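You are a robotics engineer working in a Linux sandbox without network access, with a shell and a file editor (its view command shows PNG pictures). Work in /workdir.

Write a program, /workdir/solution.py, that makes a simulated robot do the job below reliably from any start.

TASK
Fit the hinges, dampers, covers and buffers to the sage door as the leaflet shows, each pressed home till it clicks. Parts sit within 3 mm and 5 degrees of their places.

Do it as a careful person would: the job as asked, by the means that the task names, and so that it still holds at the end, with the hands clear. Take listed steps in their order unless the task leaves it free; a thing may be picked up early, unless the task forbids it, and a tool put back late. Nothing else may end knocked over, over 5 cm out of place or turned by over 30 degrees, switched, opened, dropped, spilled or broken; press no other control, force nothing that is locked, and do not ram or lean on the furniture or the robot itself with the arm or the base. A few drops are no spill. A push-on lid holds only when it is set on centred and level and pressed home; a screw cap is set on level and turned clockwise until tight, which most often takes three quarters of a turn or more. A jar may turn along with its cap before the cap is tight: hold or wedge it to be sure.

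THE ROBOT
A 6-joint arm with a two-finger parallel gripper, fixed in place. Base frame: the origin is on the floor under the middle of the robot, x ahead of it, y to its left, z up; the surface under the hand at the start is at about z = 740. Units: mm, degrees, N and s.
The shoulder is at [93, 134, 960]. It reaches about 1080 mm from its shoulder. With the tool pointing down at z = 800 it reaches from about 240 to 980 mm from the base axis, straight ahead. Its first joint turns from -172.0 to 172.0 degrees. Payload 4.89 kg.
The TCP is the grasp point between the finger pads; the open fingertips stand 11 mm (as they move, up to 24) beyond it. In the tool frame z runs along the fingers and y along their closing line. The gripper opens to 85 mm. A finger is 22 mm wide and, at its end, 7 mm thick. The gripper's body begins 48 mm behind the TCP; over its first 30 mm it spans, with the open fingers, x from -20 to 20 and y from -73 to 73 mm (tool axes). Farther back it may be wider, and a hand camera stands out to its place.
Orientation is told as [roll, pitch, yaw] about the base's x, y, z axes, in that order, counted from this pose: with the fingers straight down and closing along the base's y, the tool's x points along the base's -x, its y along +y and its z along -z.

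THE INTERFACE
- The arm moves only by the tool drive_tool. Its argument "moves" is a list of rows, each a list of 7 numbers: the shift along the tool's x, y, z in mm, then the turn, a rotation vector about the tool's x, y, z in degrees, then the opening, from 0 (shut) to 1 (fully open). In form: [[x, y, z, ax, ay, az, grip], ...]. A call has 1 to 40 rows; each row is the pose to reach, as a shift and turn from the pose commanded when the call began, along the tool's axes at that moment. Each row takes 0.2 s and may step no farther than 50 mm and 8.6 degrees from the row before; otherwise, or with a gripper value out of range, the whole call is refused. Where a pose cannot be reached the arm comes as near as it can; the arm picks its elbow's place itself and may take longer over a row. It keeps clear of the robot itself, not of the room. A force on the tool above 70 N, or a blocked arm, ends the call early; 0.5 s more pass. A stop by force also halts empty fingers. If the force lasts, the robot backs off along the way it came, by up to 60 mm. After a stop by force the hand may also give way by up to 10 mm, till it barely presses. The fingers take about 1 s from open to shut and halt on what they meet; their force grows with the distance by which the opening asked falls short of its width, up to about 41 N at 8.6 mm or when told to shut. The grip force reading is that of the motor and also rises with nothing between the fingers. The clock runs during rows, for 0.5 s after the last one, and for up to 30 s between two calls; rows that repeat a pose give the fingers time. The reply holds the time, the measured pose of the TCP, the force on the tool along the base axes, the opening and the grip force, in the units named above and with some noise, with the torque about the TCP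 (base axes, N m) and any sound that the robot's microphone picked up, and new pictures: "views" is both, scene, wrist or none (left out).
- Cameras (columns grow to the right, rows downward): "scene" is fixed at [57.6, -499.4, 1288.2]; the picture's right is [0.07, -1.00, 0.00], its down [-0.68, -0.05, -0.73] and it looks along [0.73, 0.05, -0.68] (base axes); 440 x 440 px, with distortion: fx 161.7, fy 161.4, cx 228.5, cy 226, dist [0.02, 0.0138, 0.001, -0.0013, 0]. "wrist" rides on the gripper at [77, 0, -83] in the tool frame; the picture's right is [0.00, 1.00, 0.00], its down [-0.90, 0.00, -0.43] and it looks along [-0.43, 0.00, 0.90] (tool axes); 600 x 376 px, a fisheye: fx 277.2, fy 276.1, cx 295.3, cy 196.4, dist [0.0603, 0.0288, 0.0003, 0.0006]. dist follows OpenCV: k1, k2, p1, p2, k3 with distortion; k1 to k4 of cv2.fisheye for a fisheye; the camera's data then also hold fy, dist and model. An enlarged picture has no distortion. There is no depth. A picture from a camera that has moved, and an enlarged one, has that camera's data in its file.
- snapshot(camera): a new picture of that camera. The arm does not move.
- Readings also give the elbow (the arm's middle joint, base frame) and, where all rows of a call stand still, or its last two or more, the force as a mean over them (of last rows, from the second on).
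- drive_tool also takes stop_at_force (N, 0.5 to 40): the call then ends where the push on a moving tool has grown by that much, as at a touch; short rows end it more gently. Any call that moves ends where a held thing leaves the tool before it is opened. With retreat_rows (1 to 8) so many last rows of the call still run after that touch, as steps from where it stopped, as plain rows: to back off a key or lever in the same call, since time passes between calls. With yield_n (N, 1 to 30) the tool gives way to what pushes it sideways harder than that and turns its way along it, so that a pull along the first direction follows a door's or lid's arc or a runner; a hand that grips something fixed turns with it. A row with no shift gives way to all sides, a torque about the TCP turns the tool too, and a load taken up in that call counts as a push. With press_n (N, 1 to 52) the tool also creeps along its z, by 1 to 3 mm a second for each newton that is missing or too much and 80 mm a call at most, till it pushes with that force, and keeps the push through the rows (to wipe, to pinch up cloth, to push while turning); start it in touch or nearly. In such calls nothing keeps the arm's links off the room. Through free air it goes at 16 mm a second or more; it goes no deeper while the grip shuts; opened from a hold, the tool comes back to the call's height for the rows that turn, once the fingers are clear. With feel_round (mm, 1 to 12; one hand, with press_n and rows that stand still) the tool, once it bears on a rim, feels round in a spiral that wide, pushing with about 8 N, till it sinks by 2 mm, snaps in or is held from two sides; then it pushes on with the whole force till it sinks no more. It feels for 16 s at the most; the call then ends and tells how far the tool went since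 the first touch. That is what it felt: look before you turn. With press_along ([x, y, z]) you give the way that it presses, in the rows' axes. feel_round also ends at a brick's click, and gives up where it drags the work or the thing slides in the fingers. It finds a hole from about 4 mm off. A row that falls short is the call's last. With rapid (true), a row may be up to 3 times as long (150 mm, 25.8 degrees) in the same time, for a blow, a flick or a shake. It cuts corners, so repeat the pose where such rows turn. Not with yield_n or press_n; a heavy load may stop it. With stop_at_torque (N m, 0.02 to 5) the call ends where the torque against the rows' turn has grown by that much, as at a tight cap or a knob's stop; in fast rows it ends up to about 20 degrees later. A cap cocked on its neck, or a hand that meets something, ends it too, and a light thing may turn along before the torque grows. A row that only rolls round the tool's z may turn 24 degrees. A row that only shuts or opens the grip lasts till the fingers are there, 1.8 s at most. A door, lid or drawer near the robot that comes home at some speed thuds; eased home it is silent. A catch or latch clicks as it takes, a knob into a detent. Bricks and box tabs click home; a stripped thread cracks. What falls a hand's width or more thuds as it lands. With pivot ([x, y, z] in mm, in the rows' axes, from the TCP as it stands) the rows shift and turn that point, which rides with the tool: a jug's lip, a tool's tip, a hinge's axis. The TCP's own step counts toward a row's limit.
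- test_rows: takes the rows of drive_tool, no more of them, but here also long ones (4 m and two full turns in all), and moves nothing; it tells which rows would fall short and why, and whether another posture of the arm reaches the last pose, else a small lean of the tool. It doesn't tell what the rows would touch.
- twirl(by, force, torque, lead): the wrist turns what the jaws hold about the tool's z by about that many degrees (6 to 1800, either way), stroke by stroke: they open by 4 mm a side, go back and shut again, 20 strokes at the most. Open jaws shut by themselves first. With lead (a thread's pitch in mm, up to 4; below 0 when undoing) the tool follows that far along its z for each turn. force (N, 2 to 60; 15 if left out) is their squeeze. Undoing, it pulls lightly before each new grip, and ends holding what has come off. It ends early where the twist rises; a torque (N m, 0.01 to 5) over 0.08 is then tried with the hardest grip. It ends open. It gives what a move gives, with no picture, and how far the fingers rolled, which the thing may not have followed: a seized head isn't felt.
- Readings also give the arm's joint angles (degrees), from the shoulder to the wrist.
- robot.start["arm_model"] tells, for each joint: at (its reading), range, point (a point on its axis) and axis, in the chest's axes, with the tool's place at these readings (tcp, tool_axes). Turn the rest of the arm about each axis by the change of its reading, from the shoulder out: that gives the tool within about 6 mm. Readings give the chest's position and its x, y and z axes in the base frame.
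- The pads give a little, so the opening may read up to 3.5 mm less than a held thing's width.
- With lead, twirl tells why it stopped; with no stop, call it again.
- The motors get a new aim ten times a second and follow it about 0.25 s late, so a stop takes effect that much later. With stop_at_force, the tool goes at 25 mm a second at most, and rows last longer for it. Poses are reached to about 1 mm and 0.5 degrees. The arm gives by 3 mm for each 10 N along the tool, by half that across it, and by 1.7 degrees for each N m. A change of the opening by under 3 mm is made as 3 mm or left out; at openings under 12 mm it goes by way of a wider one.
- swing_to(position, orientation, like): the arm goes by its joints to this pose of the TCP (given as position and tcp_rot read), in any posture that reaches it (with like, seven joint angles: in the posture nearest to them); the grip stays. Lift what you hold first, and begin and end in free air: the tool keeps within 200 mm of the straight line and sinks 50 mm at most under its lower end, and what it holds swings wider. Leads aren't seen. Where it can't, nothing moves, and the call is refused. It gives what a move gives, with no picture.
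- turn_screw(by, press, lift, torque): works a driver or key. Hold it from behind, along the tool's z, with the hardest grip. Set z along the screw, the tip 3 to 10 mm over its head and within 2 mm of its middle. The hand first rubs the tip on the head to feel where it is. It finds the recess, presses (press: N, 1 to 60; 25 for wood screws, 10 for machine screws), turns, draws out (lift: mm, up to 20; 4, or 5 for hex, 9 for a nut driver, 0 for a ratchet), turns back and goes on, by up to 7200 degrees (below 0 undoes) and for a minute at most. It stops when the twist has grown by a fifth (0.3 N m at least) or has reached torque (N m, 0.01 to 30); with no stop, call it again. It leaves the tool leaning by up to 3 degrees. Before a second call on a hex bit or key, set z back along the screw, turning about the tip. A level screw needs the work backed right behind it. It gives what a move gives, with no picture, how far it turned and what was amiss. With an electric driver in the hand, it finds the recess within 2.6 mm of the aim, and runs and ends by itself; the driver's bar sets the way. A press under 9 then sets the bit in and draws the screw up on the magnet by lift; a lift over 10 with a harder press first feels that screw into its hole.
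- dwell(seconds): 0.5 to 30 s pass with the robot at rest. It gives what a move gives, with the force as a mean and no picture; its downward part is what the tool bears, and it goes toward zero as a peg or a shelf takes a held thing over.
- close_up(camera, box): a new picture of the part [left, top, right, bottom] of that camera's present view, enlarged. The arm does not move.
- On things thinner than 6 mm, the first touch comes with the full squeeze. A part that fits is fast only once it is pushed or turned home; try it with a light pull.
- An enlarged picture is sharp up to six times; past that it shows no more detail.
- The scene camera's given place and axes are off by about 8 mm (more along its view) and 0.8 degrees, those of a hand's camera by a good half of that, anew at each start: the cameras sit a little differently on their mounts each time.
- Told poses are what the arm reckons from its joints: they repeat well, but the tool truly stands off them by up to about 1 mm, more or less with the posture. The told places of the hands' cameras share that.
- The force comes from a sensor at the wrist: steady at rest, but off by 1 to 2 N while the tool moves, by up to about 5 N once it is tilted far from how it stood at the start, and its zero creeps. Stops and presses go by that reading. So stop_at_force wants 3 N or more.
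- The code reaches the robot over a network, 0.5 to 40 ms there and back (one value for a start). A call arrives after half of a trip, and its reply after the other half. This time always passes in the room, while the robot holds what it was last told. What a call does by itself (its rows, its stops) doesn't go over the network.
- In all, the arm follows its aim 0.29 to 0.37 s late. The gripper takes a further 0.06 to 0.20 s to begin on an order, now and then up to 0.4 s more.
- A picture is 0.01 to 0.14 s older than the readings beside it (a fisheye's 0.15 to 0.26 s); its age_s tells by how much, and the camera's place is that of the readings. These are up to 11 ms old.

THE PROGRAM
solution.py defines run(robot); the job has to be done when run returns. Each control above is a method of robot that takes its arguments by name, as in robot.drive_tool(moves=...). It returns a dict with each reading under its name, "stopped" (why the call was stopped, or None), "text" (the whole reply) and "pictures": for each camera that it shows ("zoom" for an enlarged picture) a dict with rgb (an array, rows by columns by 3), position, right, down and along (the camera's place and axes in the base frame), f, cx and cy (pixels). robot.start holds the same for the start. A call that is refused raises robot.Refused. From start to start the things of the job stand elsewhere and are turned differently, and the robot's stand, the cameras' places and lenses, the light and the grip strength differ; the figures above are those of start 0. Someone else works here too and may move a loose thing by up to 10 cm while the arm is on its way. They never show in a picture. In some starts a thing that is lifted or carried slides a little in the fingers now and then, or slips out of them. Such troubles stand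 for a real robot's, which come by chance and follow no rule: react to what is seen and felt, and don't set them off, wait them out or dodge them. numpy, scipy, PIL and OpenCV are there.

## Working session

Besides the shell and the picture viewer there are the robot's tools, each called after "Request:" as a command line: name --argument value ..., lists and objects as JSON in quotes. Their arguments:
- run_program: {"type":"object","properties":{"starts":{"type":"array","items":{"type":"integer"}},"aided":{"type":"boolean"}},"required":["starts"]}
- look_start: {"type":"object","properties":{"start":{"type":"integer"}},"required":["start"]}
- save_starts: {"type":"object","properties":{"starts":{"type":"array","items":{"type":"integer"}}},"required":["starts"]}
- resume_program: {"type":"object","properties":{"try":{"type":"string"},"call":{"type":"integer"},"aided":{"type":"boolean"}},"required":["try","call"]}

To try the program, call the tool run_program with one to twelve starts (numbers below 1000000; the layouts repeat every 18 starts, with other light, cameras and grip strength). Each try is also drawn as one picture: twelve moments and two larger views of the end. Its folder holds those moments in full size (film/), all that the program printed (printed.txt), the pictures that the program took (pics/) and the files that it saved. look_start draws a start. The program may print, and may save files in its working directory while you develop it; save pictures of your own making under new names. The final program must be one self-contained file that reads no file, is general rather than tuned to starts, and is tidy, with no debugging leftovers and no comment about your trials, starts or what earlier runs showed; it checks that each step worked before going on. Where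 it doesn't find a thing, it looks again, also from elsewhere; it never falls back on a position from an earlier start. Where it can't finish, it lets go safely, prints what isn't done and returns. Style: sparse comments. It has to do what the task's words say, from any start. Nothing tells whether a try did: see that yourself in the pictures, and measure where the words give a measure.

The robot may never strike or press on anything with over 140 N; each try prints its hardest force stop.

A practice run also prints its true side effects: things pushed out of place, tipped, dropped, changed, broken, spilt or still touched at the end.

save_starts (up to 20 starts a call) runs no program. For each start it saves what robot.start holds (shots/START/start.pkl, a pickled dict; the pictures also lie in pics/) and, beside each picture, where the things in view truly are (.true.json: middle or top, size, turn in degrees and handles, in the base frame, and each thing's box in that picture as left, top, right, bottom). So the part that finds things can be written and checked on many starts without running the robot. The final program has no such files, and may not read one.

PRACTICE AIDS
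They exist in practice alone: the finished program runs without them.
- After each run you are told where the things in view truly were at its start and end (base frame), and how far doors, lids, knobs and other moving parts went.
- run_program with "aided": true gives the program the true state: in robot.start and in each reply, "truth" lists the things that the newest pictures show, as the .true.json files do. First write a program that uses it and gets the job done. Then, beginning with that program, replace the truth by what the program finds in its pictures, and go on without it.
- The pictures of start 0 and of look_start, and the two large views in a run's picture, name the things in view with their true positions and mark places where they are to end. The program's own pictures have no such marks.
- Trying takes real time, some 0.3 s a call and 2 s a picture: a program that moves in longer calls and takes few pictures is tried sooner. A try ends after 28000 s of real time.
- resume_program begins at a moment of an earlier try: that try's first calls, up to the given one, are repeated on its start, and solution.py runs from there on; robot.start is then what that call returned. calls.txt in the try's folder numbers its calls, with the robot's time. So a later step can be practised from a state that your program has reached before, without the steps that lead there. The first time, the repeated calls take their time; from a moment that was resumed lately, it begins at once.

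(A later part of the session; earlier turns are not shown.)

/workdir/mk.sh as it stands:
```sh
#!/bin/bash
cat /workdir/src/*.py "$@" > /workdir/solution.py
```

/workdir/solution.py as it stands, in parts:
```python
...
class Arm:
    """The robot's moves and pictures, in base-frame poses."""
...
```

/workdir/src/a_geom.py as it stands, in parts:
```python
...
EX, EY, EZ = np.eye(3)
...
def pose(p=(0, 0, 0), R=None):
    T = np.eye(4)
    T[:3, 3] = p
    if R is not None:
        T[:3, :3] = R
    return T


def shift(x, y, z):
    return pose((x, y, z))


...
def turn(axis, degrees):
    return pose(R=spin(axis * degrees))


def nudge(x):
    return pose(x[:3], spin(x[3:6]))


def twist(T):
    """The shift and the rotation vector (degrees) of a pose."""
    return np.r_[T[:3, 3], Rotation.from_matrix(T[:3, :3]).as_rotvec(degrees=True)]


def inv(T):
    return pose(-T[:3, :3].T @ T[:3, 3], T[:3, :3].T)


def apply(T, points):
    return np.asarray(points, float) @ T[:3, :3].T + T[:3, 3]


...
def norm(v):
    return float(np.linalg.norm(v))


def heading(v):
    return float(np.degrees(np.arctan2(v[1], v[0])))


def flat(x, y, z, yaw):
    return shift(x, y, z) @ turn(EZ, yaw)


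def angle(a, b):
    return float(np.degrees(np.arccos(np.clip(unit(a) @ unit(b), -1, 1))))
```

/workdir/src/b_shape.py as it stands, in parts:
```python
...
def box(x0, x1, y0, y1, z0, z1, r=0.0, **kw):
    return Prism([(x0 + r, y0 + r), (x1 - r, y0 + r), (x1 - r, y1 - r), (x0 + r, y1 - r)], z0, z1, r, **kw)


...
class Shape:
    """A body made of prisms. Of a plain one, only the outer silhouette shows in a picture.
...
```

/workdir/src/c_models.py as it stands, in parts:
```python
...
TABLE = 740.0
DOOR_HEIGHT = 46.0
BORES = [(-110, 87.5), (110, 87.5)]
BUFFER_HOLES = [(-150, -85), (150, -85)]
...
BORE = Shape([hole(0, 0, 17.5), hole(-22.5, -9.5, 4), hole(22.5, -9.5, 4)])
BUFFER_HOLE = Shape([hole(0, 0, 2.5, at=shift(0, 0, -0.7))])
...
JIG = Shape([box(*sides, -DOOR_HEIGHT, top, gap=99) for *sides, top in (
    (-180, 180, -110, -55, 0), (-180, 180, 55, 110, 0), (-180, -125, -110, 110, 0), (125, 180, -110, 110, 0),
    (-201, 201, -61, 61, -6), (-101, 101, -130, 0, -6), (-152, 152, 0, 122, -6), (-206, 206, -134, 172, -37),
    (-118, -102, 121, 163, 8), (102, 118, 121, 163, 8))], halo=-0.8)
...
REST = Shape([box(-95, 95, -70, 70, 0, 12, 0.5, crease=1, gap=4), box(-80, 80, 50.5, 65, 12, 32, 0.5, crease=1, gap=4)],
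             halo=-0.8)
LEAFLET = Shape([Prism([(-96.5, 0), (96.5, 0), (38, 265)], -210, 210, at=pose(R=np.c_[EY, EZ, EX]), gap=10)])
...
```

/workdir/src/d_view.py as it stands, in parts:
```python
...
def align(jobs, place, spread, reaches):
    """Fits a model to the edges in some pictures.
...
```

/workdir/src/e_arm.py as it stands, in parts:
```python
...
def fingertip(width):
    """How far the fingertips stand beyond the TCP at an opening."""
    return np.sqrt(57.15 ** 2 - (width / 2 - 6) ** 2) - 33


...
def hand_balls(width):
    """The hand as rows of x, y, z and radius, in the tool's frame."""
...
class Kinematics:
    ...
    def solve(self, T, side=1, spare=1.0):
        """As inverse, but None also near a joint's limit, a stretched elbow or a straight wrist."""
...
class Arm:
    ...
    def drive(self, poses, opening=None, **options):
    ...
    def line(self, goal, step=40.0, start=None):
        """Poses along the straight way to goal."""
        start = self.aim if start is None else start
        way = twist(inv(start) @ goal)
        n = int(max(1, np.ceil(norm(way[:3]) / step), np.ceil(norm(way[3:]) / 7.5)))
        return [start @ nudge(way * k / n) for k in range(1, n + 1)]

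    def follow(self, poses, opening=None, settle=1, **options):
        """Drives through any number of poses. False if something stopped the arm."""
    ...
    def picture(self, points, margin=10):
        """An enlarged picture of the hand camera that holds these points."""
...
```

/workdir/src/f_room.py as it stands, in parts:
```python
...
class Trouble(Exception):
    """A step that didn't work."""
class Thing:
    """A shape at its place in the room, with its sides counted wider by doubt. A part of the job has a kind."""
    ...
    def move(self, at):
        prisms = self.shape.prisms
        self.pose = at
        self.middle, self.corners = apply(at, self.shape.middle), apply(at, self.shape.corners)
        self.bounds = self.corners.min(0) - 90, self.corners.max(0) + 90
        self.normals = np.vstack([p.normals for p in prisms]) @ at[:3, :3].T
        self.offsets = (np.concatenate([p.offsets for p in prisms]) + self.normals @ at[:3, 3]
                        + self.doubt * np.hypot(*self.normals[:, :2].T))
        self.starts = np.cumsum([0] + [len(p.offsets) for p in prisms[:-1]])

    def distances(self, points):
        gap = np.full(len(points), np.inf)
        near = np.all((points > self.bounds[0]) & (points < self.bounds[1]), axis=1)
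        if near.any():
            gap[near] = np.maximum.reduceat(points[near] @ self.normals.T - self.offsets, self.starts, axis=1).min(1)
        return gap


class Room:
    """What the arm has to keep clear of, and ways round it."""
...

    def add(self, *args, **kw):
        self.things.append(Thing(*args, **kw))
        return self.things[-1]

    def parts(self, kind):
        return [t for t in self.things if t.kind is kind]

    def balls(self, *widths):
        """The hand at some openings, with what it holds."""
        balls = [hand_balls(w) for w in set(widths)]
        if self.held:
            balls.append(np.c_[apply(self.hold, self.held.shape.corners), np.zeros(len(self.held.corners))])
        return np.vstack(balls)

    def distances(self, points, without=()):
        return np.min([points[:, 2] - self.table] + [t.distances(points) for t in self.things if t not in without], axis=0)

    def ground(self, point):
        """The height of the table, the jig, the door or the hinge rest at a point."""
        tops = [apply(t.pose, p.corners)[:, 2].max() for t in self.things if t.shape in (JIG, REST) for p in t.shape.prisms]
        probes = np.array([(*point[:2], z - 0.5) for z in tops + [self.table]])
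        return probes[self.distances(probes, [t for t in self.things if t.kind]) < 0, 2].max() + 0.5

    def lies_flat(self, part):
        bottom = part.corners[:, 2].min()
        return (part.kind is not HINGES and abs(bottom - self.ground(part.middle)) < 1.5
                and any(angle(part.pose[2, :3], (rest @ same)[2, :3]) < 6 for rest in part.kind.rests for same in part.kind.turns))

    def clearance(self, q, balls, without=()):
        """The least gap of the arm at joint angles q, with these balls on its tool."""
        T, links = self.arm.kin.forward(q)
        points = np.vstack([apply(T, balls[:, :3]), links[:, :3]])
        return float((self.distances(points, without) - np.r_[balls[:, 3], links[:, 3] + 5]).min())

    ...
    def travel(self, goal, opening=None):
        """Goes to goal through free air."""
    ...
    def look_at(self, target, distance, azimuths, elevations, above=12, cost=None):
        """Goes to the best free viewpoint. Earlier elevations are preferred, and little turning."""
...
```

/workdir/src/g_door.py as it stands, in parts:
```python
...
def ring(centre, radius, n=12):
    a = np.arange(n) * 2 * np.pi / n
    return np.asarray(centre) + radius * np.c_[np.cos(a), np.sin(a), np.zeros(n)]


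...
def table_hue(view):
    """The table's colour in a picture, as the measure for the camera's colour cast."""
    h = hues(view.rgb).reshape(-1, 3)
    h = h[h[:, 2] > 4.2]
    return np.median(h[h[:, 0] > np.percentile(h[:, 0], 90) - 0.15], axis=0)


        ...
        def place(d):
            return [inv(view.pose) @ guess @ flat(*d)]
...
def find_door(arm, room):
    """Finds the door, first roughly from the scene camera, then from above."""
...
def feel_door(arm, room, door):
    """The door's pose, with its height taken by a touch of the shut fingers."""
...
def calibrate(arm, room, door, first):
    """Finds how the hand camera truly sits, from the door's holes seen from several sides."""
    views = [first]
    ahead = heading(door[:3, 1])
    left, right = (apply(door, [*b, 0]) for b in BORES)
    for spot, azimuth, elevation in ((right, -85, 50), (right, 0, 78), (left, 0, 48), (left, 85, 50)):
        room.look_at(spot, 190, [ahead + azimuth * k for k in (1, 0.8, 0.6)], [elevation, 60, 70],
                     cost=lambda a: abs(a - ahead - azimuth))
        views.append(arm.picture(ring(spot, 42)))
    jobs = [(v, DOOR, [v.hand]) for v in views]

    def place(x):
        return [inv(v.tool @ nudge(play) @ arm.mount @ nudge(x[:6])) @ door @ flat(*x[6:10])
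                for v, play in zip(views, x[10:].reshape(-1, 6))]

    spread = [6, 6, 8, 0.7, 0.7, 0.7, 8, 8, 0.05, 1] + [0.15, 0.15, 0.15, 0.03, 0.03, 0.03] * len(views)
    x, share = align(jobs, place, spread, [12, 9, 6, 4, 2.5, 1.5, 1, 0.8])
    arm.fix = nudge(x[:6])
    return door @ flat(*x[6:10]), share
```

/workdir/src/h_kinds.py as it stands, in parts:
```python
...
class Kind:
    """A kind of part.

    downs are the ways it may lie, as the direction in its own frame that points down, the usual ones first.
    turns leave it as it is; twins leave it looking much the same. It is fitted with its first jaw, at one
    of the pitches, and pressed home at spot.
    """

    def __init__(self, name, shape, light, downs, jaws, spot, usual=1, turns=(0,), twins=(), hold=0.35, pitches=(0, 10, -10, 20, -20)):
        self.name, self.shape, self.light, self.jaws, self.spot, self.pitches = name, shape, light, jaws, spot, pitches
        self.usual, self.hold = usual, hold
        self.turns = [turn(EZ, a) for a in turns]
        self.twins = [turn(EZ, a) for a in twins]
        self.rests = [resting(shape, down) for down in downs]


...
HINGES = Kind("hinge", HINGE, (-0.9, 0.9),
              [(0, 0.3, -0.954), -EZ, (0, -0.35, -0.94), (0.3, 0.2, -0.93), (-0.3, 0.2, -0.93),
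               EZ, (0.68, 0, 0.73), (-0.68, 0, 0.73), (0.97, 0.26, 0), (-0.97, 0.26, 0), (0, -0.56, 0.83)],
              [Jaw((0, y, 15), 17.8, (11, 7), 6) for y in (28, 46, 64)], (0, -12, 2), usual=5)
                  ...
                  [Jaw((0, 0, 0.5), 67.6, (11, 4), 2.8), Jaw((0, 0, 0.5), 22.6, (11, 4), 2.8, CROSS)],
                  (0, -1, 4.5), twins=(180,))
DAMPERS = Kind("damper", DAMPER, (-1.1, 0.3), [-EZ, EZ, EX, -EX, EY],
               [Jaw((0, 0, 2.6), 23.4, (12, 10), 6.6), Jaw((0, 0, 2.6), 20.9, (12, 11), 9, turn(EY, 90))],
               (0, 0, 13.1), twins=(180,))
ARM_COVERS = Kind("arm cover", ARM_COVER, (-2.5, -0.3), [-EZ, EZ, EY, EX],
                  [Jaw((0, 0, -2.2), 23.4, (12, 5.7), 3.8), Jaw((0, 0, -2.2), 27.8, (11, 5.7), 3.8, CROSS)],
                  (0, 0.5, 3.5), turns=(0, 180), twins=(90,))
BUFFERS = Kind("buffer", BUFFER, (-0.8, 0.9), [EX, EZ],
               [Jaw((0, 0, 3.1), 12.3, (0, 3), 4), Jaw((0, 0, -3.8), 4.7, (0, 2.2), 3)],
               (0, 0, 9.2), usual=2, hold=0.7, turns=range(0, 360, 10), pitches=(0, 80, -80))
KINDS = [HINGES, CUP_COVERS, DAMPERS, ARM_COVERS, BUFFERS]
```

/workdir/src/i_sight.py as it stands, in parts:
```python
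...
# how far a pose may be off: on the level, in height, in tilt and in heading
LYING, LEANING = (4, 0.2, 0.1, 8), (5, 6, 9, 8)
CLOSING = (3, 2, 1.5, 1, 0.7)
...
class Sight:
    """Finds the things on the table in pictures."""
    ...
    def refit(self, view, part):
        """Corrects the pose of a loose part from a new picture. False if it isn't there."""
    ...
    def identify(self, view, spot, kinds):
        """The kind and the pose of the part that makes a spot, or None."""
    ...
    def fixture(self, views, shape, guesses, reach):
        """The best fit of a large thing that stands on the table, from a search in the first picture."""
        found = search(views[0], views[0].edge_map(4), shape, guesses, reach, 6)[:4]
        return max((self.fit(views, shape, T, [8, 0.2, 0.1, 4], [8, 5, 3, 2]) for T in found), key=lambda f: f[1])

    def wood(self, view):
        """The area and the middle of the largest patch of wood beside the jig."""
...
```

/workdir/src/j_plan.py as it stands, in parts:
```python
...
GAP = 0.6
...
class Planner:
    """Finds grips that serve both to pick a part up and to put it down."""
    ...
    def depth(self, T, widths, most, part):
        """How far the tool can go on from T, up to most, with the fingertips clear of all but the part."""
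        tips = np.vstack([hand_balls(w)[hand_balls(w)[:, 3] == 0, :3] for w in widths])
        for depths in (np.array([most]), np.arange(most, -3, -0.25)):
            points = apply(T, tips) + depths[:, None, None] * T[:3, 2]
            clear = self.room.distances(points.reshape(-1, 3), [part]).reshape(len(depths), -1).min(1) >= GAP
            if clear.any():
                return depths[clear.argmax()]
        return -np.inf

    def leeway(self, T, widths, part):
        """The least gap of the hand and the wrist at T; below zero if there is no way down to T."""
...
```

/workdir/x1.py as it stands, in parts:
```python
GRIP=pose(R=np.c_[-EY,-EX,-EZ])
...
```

```bash
cd /workdir && export OMP_NUM_THREADS=1; python3 -m cProfile -s cumtime /tmp/p.py 8 2>&1 | head -40
```

```text
8 parts 9
8 hinge 0 [-482.   25.] r 959 stage cost 34 w 17.8 open 38 lean 13/13 grip [ 0.  15.1 28.4] 0.2
8 buffer 1 [-103. -145.] r 629 stage cost 82 w 4.7 open 25 lean 30/60 grip [-12.   14.3 -18.2] 79.0
         10461583 function calls (10446930 primitive calls) in 82.188 seconds

   Ordered by: cumulative time

   ncalls  tottime  percall  cumtime  percall filename:lineno(function)
    388/1    0.010    0.000   82.191   82.191 {built-in method builtins.exec}
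        1    0.002    0.002   82.191   82.191 p.py:1(<module>)
       12    1.906    0.159   81.057    6.755 j_plan.py:69(plan)
    15280    2.060    0.000   69.020    0.005 j_plan.py:15(depth)
    31602    0.701    0.000   66.667    0.002 f_room.py:56(distances)
   348489   25.620    0.000   64.404    0.000 f_room.py:25(distances)
    69658   21.159    0.000   21.159    0.000 {method 'reduceat' of 'numpy.ufunc' objects}
   942234   15.470    0.000   15.470    0.000 {method 'reduce' of 'numpy.ufunc' objects}
   348540    0.462    0.000    9.823    0.000 fromnumeric.py:2589(all)
   370297    0.769    0.000    9.483    0.000 fromnumeric.py:89(_wrapreduction_any_all)
   101338    0.162    0.000    5.178    0.000 {method 'min' of 'numpy.ndarray' objects}
   101338    0.084    0.000    5.016    0.000 _methods.py:45(_amin)
      101    0.040    0.000    4.413    0.044 j_plan.py:50(landing)
    12112    0.303    0.000    4.274    0.000 e_arm.py:103(solve)
    12112    1.056    0.000    3.771    0.000 e_arm.py:79(inverse)
      743    0.025    0.000    2.616    0.004 j_plan.py:25(leeway)
    27604    0.748    0.000    2.373    0.000 numeric.py:1556(cross)
       56    0.006    0.000    2.284    0.041 __init__.py:1(<module>)
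     2096    0.040    0.000    1.963    0.001 f_room.py:70(clearance)
    31606    0.102    0.000    1.613    0.000 fromnumeric.py:3190(min)
   349133    0.976    0.000    1.555    0.000 numeric.py:324(full)
    31610    0.227    0.000    1.511    0.000 fromnumeric.py:69(_wrapreduction)
    82812    0.404    0.000    1.465    0.000 numeric.py:1482(moveaxis)
    23263    0.176    0.000    1.416    0.000 a_geom.py:30(turn)
    24269    0.139    0.000    1.233    0.000 fromnumeric.py:3735(mean)
   387465    0.285    0.000    1.223    0.000 {method 'any' of 'numpy.ndarray' objects}
    24269    0.410    0.000    1.094    0.000 _methods.py:117(_mean)
   387465    0.179    0.000    0.938    0.000 _methods.py:57(_any)
   166260    0.571    0.000    0.858    0.000 numeric.py:1420(normalize_axis_tuple)
    23263    0.120    0.000    0.802    0.000 a_geom.py:26(spin)
    470/5    0.005    0.000    0.801    0.160 <frozen importlib._bootstrap>:1349(_find_and_load)
    469/5    0.004    0.000    0.800    0.160 <frozen importlib._bootstrap>:1304(_find_and_load_unlocked)
```

```bash
cd /workdir && python3 - <<'E'
def sub(f,a,b,n=1):
    s=open(f).read(); assert a in s,(f,a); open(f,'w').write(s.replace(a,b,n))
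f='src/f_room.py'
sub(f,"self.bounds = self.corners.min(0) - 90, self.corners.max(0) + 90","self.radius = np.linalg.norm(self.corners - self.middle, axis=1).max() + self.doubt")
sub(f,'''        gap = np.full(len(points), np.inf)
        near = np.all((points > self.bounds[0]) & (points < self.bounds[1]), axis=1)
        if near.any():
            gap[near] = np.maximum.reduceat(points[near] @ self.normals.T - self.offsets, self.starts, axis=1).min(1)
        return gap
''','''        return np.maximum.reduceat(self.normals @ points.T - self.offsets[:, None], self.starts).min(0)
''')
sub(f,'''    def distances(self, points, without=()):
        return np.min([points[:, 2] - self.table] + [t.distances(points) for t in self.things if t not in without], axis=0)
''','''    def distances(self, points, without=(), reach=90):
        """How far each point is from the table, or from the nearest thing within reach."""
        gap = points[:, 2] - self.table
        for thing in self.things:
            if thing not in without:
                near = np.linalg.norm(points - thing.middle, axis=1) < thing.radius + reach
                if near.any():
                    gap[near] = np.minimum(gap[near], thing.distances(points[near]))
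        return gap
''')
f='src/j_plan.py'
sub(f,'''        for depths in (np.array([most]), np.arange(most, -3, -0.25)):
            points = apply(T, tips) + depths[:, None, None] * T[:3, 2]
            clear = self.room.distances(points.reshape(-1, 3), [part]).reshape(len(depths), -1).min(1) >= GAP
            if clear.any():
                return depths[clear.argmax()]
        return -np.inf
''','''        while most > -3:
            lack = GAP - self.room.distances(apply(T, tips) + most * T[:3, 2], [part], 3).min()
            if lack <= 0:
                return most
            most -= np.ceil(4 * lack) / 4
        return -np.inf
''')
E
export OMP_NUM_THREADS=1; (python3 /tmp/p.py 0 1 2 3 4 5 6 7 > /tmp/p0.out 2>&1 & python3 /tmp/p.py 8 9 10 11 12 13 14 15 16 17 > /tmp/p1.out 2>&1; wait); cat /tmp/p0.out /tmp/p1.out
```

```text
0 cup cover 1 [405.  84.] r 940 stage cost 65 w 22.6 open 43 lean 10/10 grip [ 3.9 -0.  22.8] 0.1
1 hinge 1 [-428.  119.] r 895 stage cost 47 w 17.8 open 38 lean 4/13 grip [ 0.  37.  30.7] 0.3
1 cup cover 0 [249.  70.] r 743 stage cost 49 w 22.6 open 43 lean 0/0 grip [ 0.   0.  21.6] 0.3
1 buffer 0 [-217.   95.] r 781 stage cost 121 w 12.3 open 32 lean 0/0 grip [-20.1  -5.8  10. ] 2.3
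1 buffer 1 [-110. -145.] r 521 stage cost 80 w 4.7 open 25 lean 30/60 grip [ -6.4  17.6 -18.2] 11.2
2 hinge 0 [-454.   57.] r 918 stage cost 53 w 17.8 open 27 lean 26/23 grip [ 0.  16.4 28.8] 0.3
3 hinge 0 [-442.  146.] r 1004 stage cost 58 w 17.8 open 38 lean 30/13 grip [ 0.  15.5 36.7] 0.0
4 hinge 1 [-429.  139.] r 957 stage cost 63 w 17.8 open 38 lean 60/57 grip [ 0.  39.6 28.8] 0.1
4 buffer 1 [-251.   77.] r 808 stage cost 5 w 12.3 open 32 lean 0/0 grip [-20.1   0.   -1.4] 0.8
5 arm cover 0 [233. -65.] r 673 stage cost 50 w 27.8 open 48 lean 0/0 grip [ 0.   0.  17.6] 0.5
6 hinge 0 [-500.  100.] r 941 stage cost 25 w 17.8 open 38 lean 13/13 grip [ 0.  19.  30.7] 0.1
7 arm cover 0 [235.  46.] r 684 direct cost 61 w 23.4 open 32 lean 0/0 grip [ 0.   0.  19.4] 0.3
8 parts 9
8 hinge 0 [-482.   25.] r 959 stage cost 34 w 17.8 open 38 lean 13/13 grip [ 0.  15.1 28.4] 0.1
8 buffer 1 [-103. -145.] r 629 stage cost 82 w 4.7 open 25 lean 30/60 grip [-12.   14.3 -18.2] 10.0
9 parts 9
9 arm cover 0 [235. -74.] r 616 direct cost 67 w 23.4 open 32 lean 0/0 grip [-0.  -4.5 18.9] 0.2
9 buffer 1 [-253.   22.] r 781 stage cost 0 w 12.3 open 32 lean 0/0 grip [-20.1   0.    3.1] 1.3
10 buffer 0 [-298.  100.] r 751 direct cost 173 w 12.3 open 21 lean 10/80 grip [-20.3   0.   15.8] 0.6
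11 hinge 1 [-277.  171.] r 940 stage cost 25 w 17.8 open 38 lean 13/13 grip [ 0.  19.  30.7] 0.1
12 parts 9
12 cup cover 0 [246. -98.] r 658 stage cost 49 w 22.6 open 43 lean 0/0 grip [ 0.   0.  21.6] 0.3
14 parts 9
15 parts 9
15 buffer 0 [  68. -194.] r 485 stage cost 0 w 12.3 open 32 lean 0/0 grip [-20.1   0.    3.1] 0.7
16 parts 9
16 hinge 1 [-343.  131.] r 945 direct cost 71 w 17.8 open 38 lean 37/20 grip [ 0.  35.3 35. ] 0.0
17 parts 8
17 buffer 0 [-447.  -49.] r 729 stage cost 46 w 4.7 open 25 lean 0/0 grip [-21.    0.  -12.8] 0.7
```

```bash
cd /workdir && cat > src/k_scout.py <<'E'
# ---------------------------------------------------------------- keeping stock

BEHIND = Shape([box(-400, 400, 190, 600, -DOOR_HEIGHT, 230, gap=999)])
SURVEY = [(0, -20), (430, 130), (430, -150), (0, -230), (-430, -150), (-430, 130)]


class Scout:
    """Looks about, and keeps the room's list of things true."""

    def __init__(self, arm, room):
        self.arm, self.room = arm, room
        room.table = TABLE + 200
        door, first = find_door(arm, room)
        room.table = TABLE
        door = shift(0, 0, TABLE + DOOR_HEIGHT - door[2, 3]) @ door
        jig, self.rest, self.leaflet = room.add(JIG, door), None, room.add(BEHIND, door)
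        self.door = calibrate(arm, room, feel_door(arm, room, door), first)
        room.table = self.door[2, 3] - DOOR_HEIGHT
        jig.move(self.door)
        self.sight = Sight(arm, room, self.door, table_hue(first))

    def look(self, point, distance, radius, bearing=0, elevations=(62, 52, 45)):
        """A picture round a point, or None if there is no place to take it from."""
        ahead = heading(point) + bearing
        try:
            self.room.look_at(point, distance, ahead + np.array([0, 25, -25, 50, -50, 80, -80]), elevations, 11,
                              cost=lambda azimuth: abs(azimuth - ahead))
        except Trouble:
            return None
        return self.arm.picture(ring(point, radius))

    def complete(self):
        return all(len(self.room.parts(kind)) >= 2 for kind in KINDS)

    def find_leaflet(self):
        """Swaps the space that is kept free behind the door for the leaflet's true place."""
        guesses = [self.door @ flat(0, 320, -DOOR_HEIGHT, a) for a in range(-39, 40, 3)]
        for bearing in (0, 20, -20):
            self.room.look_at(apply(self.door, [0, 200, 0]), 450, [heading(self.door[:3, 1]) + bearing], [55, 45], 8)
            view = self.arm.picture(ring(apply(self.door, [0, 250, 50]), 330))
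            T, share = self.sight.fixture([view], LEAFLET, guesses, 170)
            if share > 0.38:
                self.room.things.remove(self.leaflet)
                self.leaflet = self.room.add(LEAFLET, T, doubt=8)
                return

    def find_rest(self, views):
        point = max((self.sight.wood(view) for view in views), key=lambda patch: patch[0])[1]
        for bearing in () if point is None else (0, 40, -40):
            view = self.look(point, 330, 170, bearing)
            if view:
                guesses = [flat(*point[:2], self.room.table, a) for a in range(0, 360, 4)]
                T, share = self.sight.fixture([view], REST, guesses, 70)
                if share > 0.42:
                    self.rest = self.room.add(REST, T)
                    return

    def survey(self, bearing):
        views = [self.look(apply(self.door, [x, y, -DOOR_HEIGHT]), 400, 240, bearing, (70, 60, 50, 45)) for x, y in SURVEY]
        views = [view for view in views if view]
        if views and not self.rest:
            self.find_rest(views)
        if self.leaflet.shape is BEHIND:
            self.find_leaflet()
        self.gather(views)

    def gather(self, views):
        """Looks closely at the likeliest spots in some pictures, until all parts are known."""
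        def rank(spot):
            x, y, _ = np.abs(apply(inv(self.door), spot.point))
            return x > 580 or y > 335, not spot.whole, spot.area < 90

        visited = []
        for spot in sorted((spot for view in views for spot in self.sight.spots(view)), key=rank):
            known = any(t.distances(spot.point[None])[0] < 12 for t in self.room.things if t.kind)
            if not self.complete() and not known and all(norm(spot.point - point) > 30 for point in visited):
                visited.append(spot.point)
                self.inspect(spot.point)

    def inspect(self, point):
        """Takes stock of the parts at a point, looking from other sides if something stays unexplained."""
        for bearing in (0, 70, -70):
            view = self.look(point, 220, 80, bearing)
            if not view:
                return
            found = self.take_stock(view)
            left = [s for s in self.sight.spots(view) if s.area > 60 and norm(s.point - point) < 50 + s.radius]
            if not left or self.complete() or any(part.distances(point[None])[0] < 25 for part in found):
                return
            point = left[0].point

    def take_stock(self, view):
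        """Adds the parts that a close picture newly shows, and returns them."""
        found, tried = [], []
        while True:
            spots = [s for s in self.sight.spots(view) if s.whole and all(norm(s.point - p) > 4 for p in tried)]
            if not spots:
                return found
            tried.append(spots[0].point)
            match = self.sight.identify(view, spots[0], [k for k in KINDS if sum(t.fitted for t in self.room.parts(k)) < 2])
            if match:
                kind, T = match
                middle = apply(T, kind.shape.middle)[None]
                if all(t.distances(middle)[0] > 2 for t in self.room.things if t.kind):
                    found.append(self.room.add(kind.shape, T, kind))

    def restock(self, kind):
        """Follows up the parts that were lost from sight, and searches until there is a loose one of a kind."""
        leads, self.room.leads = self.room.leads, []
        for point in leads:
            self.inspect(point)
            for bearing in (0, 60):
                view = None if self.complete() else self.look(point, 340, 190, bearing)
                if view:
                    self.gather([view])
        for bearing in (0, 35, -35):
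            if leads and not bearing and not self.complete() or all(part.fitted for part in self.room.parts(kind)):
                self.survey(bearing)


E
cat > src/l_hand.py <<'E'
# ---------------------------------------------------------------- handling parts

# a part this high over its seat is ready to snap in; one above STUCK bears on a rim
READY, STUCK = 1.8, 3.2
SPIRAL = np.array([0.53 * np.sqrt(s) * np.array([np.cos(3.7 * np.sqrt(s)), np.sin(3.7 * np.sqrt(s))])
                   for s in range(1, 43)]).reshape(-1, 6, 2)


class Hand:
    """Picks parts up, sets them down and presses them home."""

    def __init__(self, arm, room, sight, planner):
        self.arm, self.room, self.sight, self.planner = arm, room, sight, planner
        self.source, self.width, self.doubt = None, 0, None

    def holds(self):
        return max(0.8, self.width - 3.8) < self.arm.width < self.width + 2.5

    def rise(self, by):
        self.arm.follow(self.arm.line(shift(0, 0, by) @ self.arm.aim, 20))

    def lower(self, goal):
        """Goes level to over goal, and straight down to it."""
        arm = self.arm
        arm.follow(arm.line(shift(0, 0, arm.aim[2, 3] - goal[2, 3]) @ goal, 20))
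        if not arm.follow(arm.line(goal, 5), stop_at_force=8) and not arm.follow(arm.line(goal, 2), stop_at_force=8):
            raise Trouble("something is in the way")

    def touch(self, goal, beyond, force):
        """Goes gently down to goal and beyond, till the tool bears on something. Returns its height over goal."""
        arm = self.arm
        for _ in range(3):
            before = arm.tool[2, 3]
            free = arm.follow(arm.line(shift(0, 0, -beyond) @ goal, 2), stop_at_force=force)
            if free or arm.tool[2, 3] < goal[2, 3] + 2 or arm.tool[2, 3] > before - 0.7:
                break
        return arm.tool[2, 3] - goal[2, 3]

    def push(self, force, rows=None):
        self.arm.drive(rows or [self.arm.aim] * 5, press_n=force, press_along=[float(v) for v in -self.arm.aim[2, :3]])

    def feel_floor(self, part, plan):
        """How much higher than reckoned the surface under a part is, or None if the fingers can't tell."""
        arm, goal = self.arm, part.pose @ plan.grip
        tips = hand_balls(arm.width)[hand_balls(arm.width)[:, 3] == 0, :3]
        down = shift(0, 0, self.room.ground(part.middle) - apply(goal, tips)[:, 2].min()) @ goal
        if not self.room.lies_flat(part) or self.planner.leeway(shift(0, 0, GAP) @ down, [arm.width], part) < 0:
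            return None
        error = self.touch(down, 4.5, 3) - 0.2
        if error > 2.5:
            raise Trouble("something is under the fingers")
        return error if arm.stopped else None

    def pick(self, part, plan):
        """Takes a part up. False if the picture from just above it calls for a new plan."""
        arm, room = self.arm, self.room
        planned = part.pose @ plan.grip
        room.travel(shift(0, 0, 38) @ planned, plan.opening)
        view = arm.picture(part.corners, 20)
        if not self.sight.refit(view, part):
            room.lose(part)
            raise Trouble(f"the {part.kind.name} isn't where it was")
        change = twist(inv(planned) @ part.pose @ plan.grip)
        if norm(change[:3]) > 3 or norm(change[3:]) > 6:
            return False
        try:
            self.lower(shift(0, 0, 5) @ part.pose @ plan.grip)
            error = self.feel_floor(part, plan)
        except Trouble:
            room.lose(part)
            raise
        if error is not None:
            part.move(self.sight.fit([view], part.shape, shift(0, 0, error) @ part.pose, LYING, CLOSING[1:], [part])[0])
        arm.follow(arm.line(part.pose @ plan.grip, 2))
        arm.follow([arm.aim], 0)
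        self.source, self.width = arm.tool, plan.width
        if not self.holds():
            arm.follow([arm.aim], plan.opening)
            room.lose(part)
            raise Trouble(f"the fingers missed the {part.kind.name}")
        # the jaws centre and square the part, and leave it as it lay in their own plane
        pads = shift(0, 0, fingertip(plan.width) - 5)
        off = twist(inv(arm.tool @ pads) @ part.pose @ plan.grip @ pads) * [1, 0, 1, 0, 1, 0]
        room.things.remove(part)
        room.held, room.hold = part, pads @ nudge(off) @ inv(plan.grip @ pads)
        self.doubt = [1.5, 0.8, 1.5 if error is None else 0.3, 0.6, 1.5, 1]
        self.rise(30)
        self.check_hold()
        return True

    def check_hold(self):
        if not self.holds():
            raise Trouble(f"the {self.room.held.kind.name} slipped out")

    def let_go(self):
        """Opens the fingers and lifts them clear. Returns the part, which is then in the room's list again."""
        arm, room, part = self.arm, self.room, self.room.held
        part.move(arm.tool @ room.hold)
        room.things.append(part)
        room.held = None
        arm.follow([arm.aim], self.width + RELEASE)
        self.rise(40)
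        return part

    def set_down(self, goal):
        """Sets the held part down, with the tool at goal."""
        self.room.travel(shift(0, 0, 30) @ goal)
        self.check_hold()
        self.lower(shift(0, 0, 8) @ goal)
        self.touch(goal, 8, 3)
        self.room.lose(self.let_go())

    def back_off(self):
        """Leaves the hand empty and in free air."""
        room = self.room
        self.rise(30)
        if room.held and self.holds():
            try:
                return self.set_down(self.source)
            except Trouble:
                while self.holds() and self.arm.tool[2, 3] > room.table and not self.arm.stopped:
                    self.touch(shift(0, 0, -40) @ self.arm.tool, 0, 4)
        if room.held:
            room.lose(self.let_go())

    def hover(self, goal, depth):
        """Goes to where the camera sees both the held part and its seat."""
        arm, room = self.arm, self.room
        for back, rise in product((30, 15, 0), depth + np.array([24, 30, 36, 16])):
            T = pose(rise * EZ - back * goal[:3, 0] * [1, 1, 0]) @ goal
            q = arm.kin.solve(T, arm.side, 0.7)
            if q is not None and room.clearance(q, room.balls(arm.width)) > 8:
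                return room.travel(T)
        raise Trouble("no room over the seat")

    def regard(self, view):
        """Corrects the held part's place in the fingers from a picture."""
        room = self.room
        pads = shift(0, 0, fingertip(self.width) - 5)

        def hold(x):
            return pads @ nudge(x) @ inv(pads) @ room.hold

        x, share = align([(view, room.held.shape, [view.hand])], lambda x: [inv(self.arm.eye) @ hold(x)], self.doubt, CLOSING)
        if share < 0.5:
            raise Trouble(f"the {room.held.kind.name} has shifted in the fingers")
        room.hold = hold(x)

    def settle(self, goal):
        """Feels round under a light push till the held part sinks. Returns its height over the seat."""
        arm, k = self.arm, 0
        centre, height = goal[:2, 3], arm.tool[2, 3] - goal[2, 3]

        def slide(offsets):
            self.push(6, [pose([*(centre + xy), arm.aim[2, 3]], goal[:3, :3]) for xy in offsets])
            self.check_hold()
            return arm.tool[2, 3] - goal[2, 3]

        while height > READY:
            if k == (len(SPIRAL) if height > STUCK else 2):
                return slide(np.zeros((3, 2)))
            now = slide(SPIRAL[k])
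            k += 1
            if now < max(height - 0.8, READY):
                centre, height, k = arm.tool[:2, 3], now, 0
        return height

    def insert(self, mark, seat):
        """Fits the held part at seat, a pose in the frame of mark. Returns it once it has clicked home."""
        arm, room, part = self.arm, self.room, self.room.held
        depth = -part.shape.corners[:, 2].min()
        self.hover(mark.pose @ seat @ inv(room.hold), depth)
        self.check_hold()
        view = arm.picture(np.vstack([apply(arm.tool @ room.hold, part.shape.corners), mark.corners]), 16)
        self.regard(view)
        T, share = self.sight.fit([view], mark.shape, mark.pose, SEATED, CLOSING, [mark])
        if share > 0.4:
            mark.move(T)
        goal, clicks = mark.pose @ seat @ inv(room.hold), arm.clicks
        self.lower(shift(0, 0, depth + 4) @ goal)
        self.touch(goal, 2, 4)
        if arm.clicks == clicks and self.settle(goal) > STUCK:
            raise Trouble(f"the {part.kind.name} didn't find its seat")
        # a hinge is held by its arm, and would tip under a push from there
        for force in () if part.kind is HINGES else (16, 23, 29):
            if arm.clicks == clicks:
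                self.push(force)
        self.let_go()
        T, share = self.sight.fit([arm.picture(part.corners, 20)], part.shape, part.pose, LOOSE, CLOSING, [part])
        part.move(T if share > 0.4 else part.pose)
        if arm.clicks == clicks:
            if share < 0.4 or norm(part.middle[:2] - apply(mark.pose @ seat, part.shape.middle)[:2]) > 3:
                room.lose(part)
                raise Trouble(f"the {part.kind.name} left its seat")
            self.press(part, mark.pose @ seat)
        part.move(mark.pose @ seat)
        part.fitted = True
        return part

    def press(self, part, seat):
        """Presses a part home with the shut fingertips."""
        arm, clicks = self.arm, self.arm.clicks
        for lean, yaw in product((0, 8, -8, 16, -16), (0, 180, 90, -90)):
            goal = (seat @ shift(*part.kind.spot) @ turn(EZ, yaw) @ GRIP @ turn(EY, lean)
                    @ shift(11 * np.sign(lean), 0, -fingertip(0)))
            if self.planner.leeway(goal, [0], part) >= 0:
                break
        else:
            raise Trouble(f"no way to press the {part.kind.name}")
        self.room.travel(shift(0, 0, 30) @ goal, 0)
        self.lower(shift(0, 0, 7) @ goal)
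        self.touch(goal, 2, 5)
        for force in (27, 35, 45):
            if arm.clicks == clicks:
                self.push(force)
        self.rise(35)
        if arm.clicks == clicks:
            raise Trouble(f"the {part.kind.name} didn't click")


E
cat > src/m_job.py <<'E'
# ---------------------------------------------------------------- the job

SIDES = ("left", "right")


class Job:
    def __init__(self, arm, room):
        self.arm, self.room = arm, room
        self.scout = Scout(arm, room)
        self.planner = Planner(arm, room)
        self.hand = Hand(arm, room, self.scout.sight, self.planner)
        self.hinges = [None, None]

    def mark(self, kind, side):
        """What a part is fitted to: a hole in the door, or a hinge."""
        if kind is HINGES:
            return Thing(BORE, self.scout.door @ shift(*BORES[side], 0))
        if kind is BUFFERS:
            return Thing(BUFFER_HOLE, self.scout.door @ shift(*BUFFER_HOLES[side], 0))
        return self.hinges[side]

    def stages(self, part, rest):
        """Free places on the door to lay a part down for a new grip."""
        others = [t for t in self.room.things if t.kind and t is not part]
        for x, y in ((0, 0), (-60, -5), (60, -5)):
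            middle = apply(self.scout.door, [[x, y, -6]])
            if all(t.distances(middle)[0] > 50 for t in others):
                return [self.scout.door @ flat(x, y, -6, a) @ rest for a in range(0, 360, 30)]
        return []

    def regrip(self, part):
        """A plan that lays a part down handier: the usual way up, or else nearer to that."""
        rests = part.kind.rests
        nearer = [rest for rest in rests[part.kind.usual:] if rest[2, 2] > part.pose[2, 2] + 0.4]
        for rest in rests[:1] + nearer:
            stages = self.stages(part, rest)
            plan = stages and self.planner.plan(part, stages, False)
            if plan:
                return plan
        return None

    def attempt(self, kind, side):
        """Takes one part up and fits it, or lays it down for a better grip. Returns it if it is fitted."""
        self.scout.restock(kind)
        mark = self.mark(kind, side)
        loose = [part for part in self.room.parts(kind) if not part.fitted]
        direct = [(self.planner.plan(part, [mark.pose @ kind.seat], True), part) for part in loose]
        fitting = any(plan for plan, _ in direct)
        options = [option for option in (direct if fitting else [(self.regrip(part), part) for part in loose]) if option[0]]
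        if not options:
            for part in loose:
                self.room.lose(part)
            raise Trouble(f"no {kind.name} to be had")
        plan, part = min(options, key=lambda option: option[0].cost)
        if not self.hand.pick(part, plan):
            return None
        if fitting:
            return self.hand.insert(mark, inv(mark.pose) @ plan.goal)
        return self.hand.set_down(plan.goal @ plan.grip)

    def fit(self, kind, side):
        """True once a part of this kind sits at this side."""
        for _ in range(12 if self.mark(kind, side) else 0):
            try:
                part = self.attempt(kind, side)
            except (Trouble, self.arm.robot.Refused) as trouble:
                print(f"{SIDES[side]} {kind.name}: {trouble}")
                self.hand.back_off()
                continue
            if part:
                if kind is HINGES:
                    self.hinges[side] = part
                return True
        return False


def run(robot):
    arm = Arm(robot)
    room = Room(arm)
    todo = list(product(KINDS, (0, 1)))
    try:
        job = Job(arm, room)
        for kind, side in list(todo):
            if job.fit(kind, side):
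                todo.remove((kind, side))
        room.look_at(job.scout.door[:3, 3], 400, [heading(job.scout.door[:3, 3])], [70, 60, 50])
    except (Trouble, robot.Refused) as trouble:
        print(trouble)
        arm.follow(arm.line(shift(0, 0, 60) @ arm.tool))
    print("not fitted: " + ", ".join(f"{SIDES[side]} {kind.name}" for kind, side in todo) if todo else "all parts are fitted")
E
python3 - <<'E'
def sub(f,a,b,n=1):
    s=open(f).read(); assert a in s,(f,a); open(f,'w').write(s.replace(a,b,n))
f='/workdir/src/f_room.py'
sub(f,'''
    def add(self, *args''','''        self.leads = []  # where to look for parts that are lost from sight

    def add(self, *args''')
sub(f,'''    def parts(self, kind):''','''    def lose(self, part):
        self.things.remove(part)
        self.leads.append(np.r_[part.middle[:2], self.ground(part.middle) + 8])

    def parts(self, kind):''')
f='/workdir/src/g_door.py'
sub(f,'''    arm.fix = nudge(x[:6])
    return door @ flat(*x[6:10]), share''','''    if share < 0.3:
        raise Trouble("the door's holes were not made out")
    arm.fix = nudge(x[:6])
    return door @ flat(*x[6:10])''')
f='/workdir/src/i_sight.py'
sub(f,"LYING, LEANING = (4, 0.2, 0.1, 8), (5, 6, 9, 8)","LYING, LEANING, SEATED, LOOSE = (4, 0.2, 0.1, 8), (5, 6, 9, 8), (1.5, 0.05, 0.05, 0.8), (2, 1, 2, 3)")
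f='/workdir/src/h_kinds.py'
sub(f,'''at one
    of the pitches, and pressed home at spot.''','''at one
    of the pitches, to a seat in the frame of its hole or hinge, and pressed home at spot.''')
sub(f,'''    def __init__(self, name, shape, light, downs, jaws, spot, usual=1, turns=(0,), twins=(), hold=0.35, pitches=(0, 10, -10, 20, -20)):
''','''    def __init__(self, name, shape, light, downs, jaws, spot, seat=(0, 0, 0), usual=1, turns=(0,), twins=(), hold=0.35,
                 pitches=(0, 10, -10, 20, -20)):
''')
sub(f,"self.usual, self.hold = usual, hold","self.seat, self.usual, self.hold = shift(*seat), usual, hold")
sub(f,"(0, -1, 4.5), twins","(0, -1, 4.5), (0, -13.2, 3.5), twins")
sub(f,"(0, 0, 13.1), twins","(0, 0, 13.1), (0, 28.35, 22), twins")
sub(f,"(0, 0.5, 3.5), turns","(0, 0, 3.5), (0, 60.45, 22), turns")
E
cat > x_log.py <<'E'


# ---- dev logging (not part of the solution)
import pickle, os, time, traceback
np.set_printoptions(precision=2,suppress=True,linewidth=200)
_D=dict(n=0,calls=0,job=None,arm=None)
def _log(*a):
    arm=_D['arm']; print(f"[{arm.reply['t']:6.1f} c{_D['calls']} v{_D['n']-1}]",*a)
def _patch(cls,name):
    def deco(f):
        old=getattr(cls,name); setattr(cls,name,lambda self,*a,**k:f(old,self,*a,**k))
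    return deco
def _dp(p):
    return apply(inv(_D['door']),p).round(1) if 'door' in _D else p
@_patch(Arm,'take')
def _(old,self,reply):
    _D['arm']=self; old(self,reply)
@_patch(Arm,'drive')
def _(old,self,poses,opening=None,**o):
    _D['calls']+=1; r=old(self,poses,opening,**o); t=self.reply['text']
    heard=t.partition('heard:')[2].split('\n')[0]
    if heard: _log('   heard',heard)
    if self.stopped and not ('stop_at_force' in o and 'touch' in self.stopped): _log('   STOP',self.stopped[:220],self.force)
    return r
@_patch(Arm,'picture')
def _(old,arm,*a,**k):
    _D['calls']+=1; v=old(arm,*a,**k)
    room=_D.get('room')
    pickle.dump(dict(told=v.told,rgb=v.rgb,f=v.f,centre=v.centre,tool=v.tool,width=arm.width,mount=arm.mount,fix=arm.fix,truth=arm.last.get('truth'),
        door=_D.get('door'),hue=_D.get('hue'),table=room.table,things=[(_NAMES[id(t.shape)],t.pose,t.fitted) for t in room.things],held=room.held and (_NAMES[id(room.held.shape)],room.hold)),open(f"v{_D['n']:03d}.pkl",'wb')); _D['n']+=1
    return v
_NAMES={id(v):k for k,v in list(globals().items()) if isinstance(v,Shape)}
@_patch(Room,'__init__')
def _(old,self,arm):
    old(self,arm); _D['room']=self
@_patch(Scout,'__init__')
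def _(old,self,*a):
    old(self,*a); _D['door']=self.door; _D['hue']=self.sight.hue; _log('door',twist(self.door),'fix',twist(self.arm.fix))
@_patch(Scout,'survey')
def _(old,self,b):
    _log('survey',b); old(self,b); _log('stock',{k.name:len(self.room.parts(k)) for k in KINDS})
@_patch(Scout,'inspect')
def _(old,self,p):
    _log('inspect',_dp(p)); old(self,p)
@_patch(Sight,'fixture')
def _(old,self,views,shape,*a):
    T,s=old(self,views,shape,*a); _log('fixture',_NAMES[id(shape)],_dp(T[:3,3]),round(s,2)); return T,s
@_patch(Sight,'identify')
def _(old,self,view,spot,kinds):
    t0=time.process_time(); r=old(self,view,spot,kinds)
    _log('  identify',_dp(spot.point),int(spot.area),int(spot.radius),round(float(spot.light),2),'->',r and (r[0].name,_dp(apply(r[1],r[0].shape.middle)),-r[1][2,:3]),round(self.score,2),f'{time.process_time()-t0:.1f}s'); return r
@_patch(Sight,'fit')
def _(old,self,views,shape,guess,spread,reaches,without=()):
    T,s=old(self,views,shape,guess,spread,reaches,without)
    if without:
        M=guess@shift(*shape.middle); _log('  fit',_NAMES[id(shape)],twist(inv(M)@T@shift(*shape.middle)),round(s,2))
    return T,s
@_patch(Hand,'pick')
def _(old,self,part,plan):
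    _log('pick',part.kind.name,_dp(part.middle),f'cost {plan.cost:.0f} w {plan.width} open {plan.opening:.0f} lean {angle((part.pose@plan.grip)[:3,2],-EZ):.0f}/{angle((plan.goal@plan.grip)[:3,2],-EZ):.0f}',plan.grip[:3,3])
    r=old(self,part,plan); _log('  picked',r,'width',self.arm.width,self.arm.reply['gripper_force'],r and twist(self.room.hold@plan.grip)); return r
@_patch(Hand,'touch')
def _(old,self,goal,beyond,force):
    r=old(self,goal,beyond,force); _log('  touch',round(r,2),'lat',(inv(_D['door'])[:3,:3]@(self.arm.tool[:3,3]-goal[:3,3]))[:2],bool(self.arm.stopped)); _D['goal']=goal; return r
@_patch(Hand,'push')
def _(old,self,force,rows=None):
    old(self,force,rows); _log('  push',force,inv(_D['door'])[:3,:3]@(self.arm.tool[:3,3]-_D['goal'][:3,3]),'F',self.arm.force,'w',self.arm.width)
@_patch(Hand,'regard')
def _(old,self,view):
    G=self.room.hold; pads=shift(0,0,fingertip(self.width)-5)
    x,s=align([(view,self.room.held.shape,[view.hand])],lambda x:[inv(self.arm.eye)@pads@nudge(x)@inv(pads)@G],[3,1,4,1,8,3],(5,)+CLOSING)
    y,s2=align([(view,self.room.held.shape,[view.hand])],lambda x:[inv(self.arm.eye)@pads@nudge(x)@inv(pads)@G],self.doubt,CLOSING)
    _log('  in hand',y,round(s2,2),'free',x,round(s,2)); old(self,view)
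@_patch(Hand,'set_down')
def _(old,self,goal):
    _log('set down',_dp(goal[:3,3])); return old(self,goal)
@_patch(Job,'fit')
def _(old,self,kind,side):
    _log('=====',SIDES[side],kind.name); return old(self,kind,side)
E
./mk.sh x_log.py && python3 -c "import solution"; grep -h "stop" runs/021_start4/printed.txt | head -3 | cut -c1-400
```

```text
  touch 38.6 [-0.29 -0.24  6.32  0.05  0.17  0.11] [ 0.6  2.1 -1.3] 12.5 stopped in row 6: the force on the tool changed by as much as was asked; the commanded pose now lies on the row's line, as far along as the tool got 0
  touch 83.8 [ 1.04 -1.18  7.2   0.15 -0.33  0.5 ] [ 0.5  2.2 -2. ] 12.5 stopped in row 6: the force on the tool changed by as much as was asked; the commanded pose now lies on the row's line, as far along as the tool got 0
  touch 106.6 [ 1.44 -0.15  7.36 -0.01  0.07  0.11] [-0.1  2.1 -1.5] 12.5 stopped in row 6: the force on the tool changed by as much as was asked; the commanded pose now lies on the row's line, as far along as the tool got 0
```

```bash
cd /workdir && sed -i "s/and 'touch' in self.stopped/and 'as much as was asked' in self.stopped/" x_log.py && ./mk.sh x_log.py && python3 -c "import solution"
```

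```text
(no output)
```

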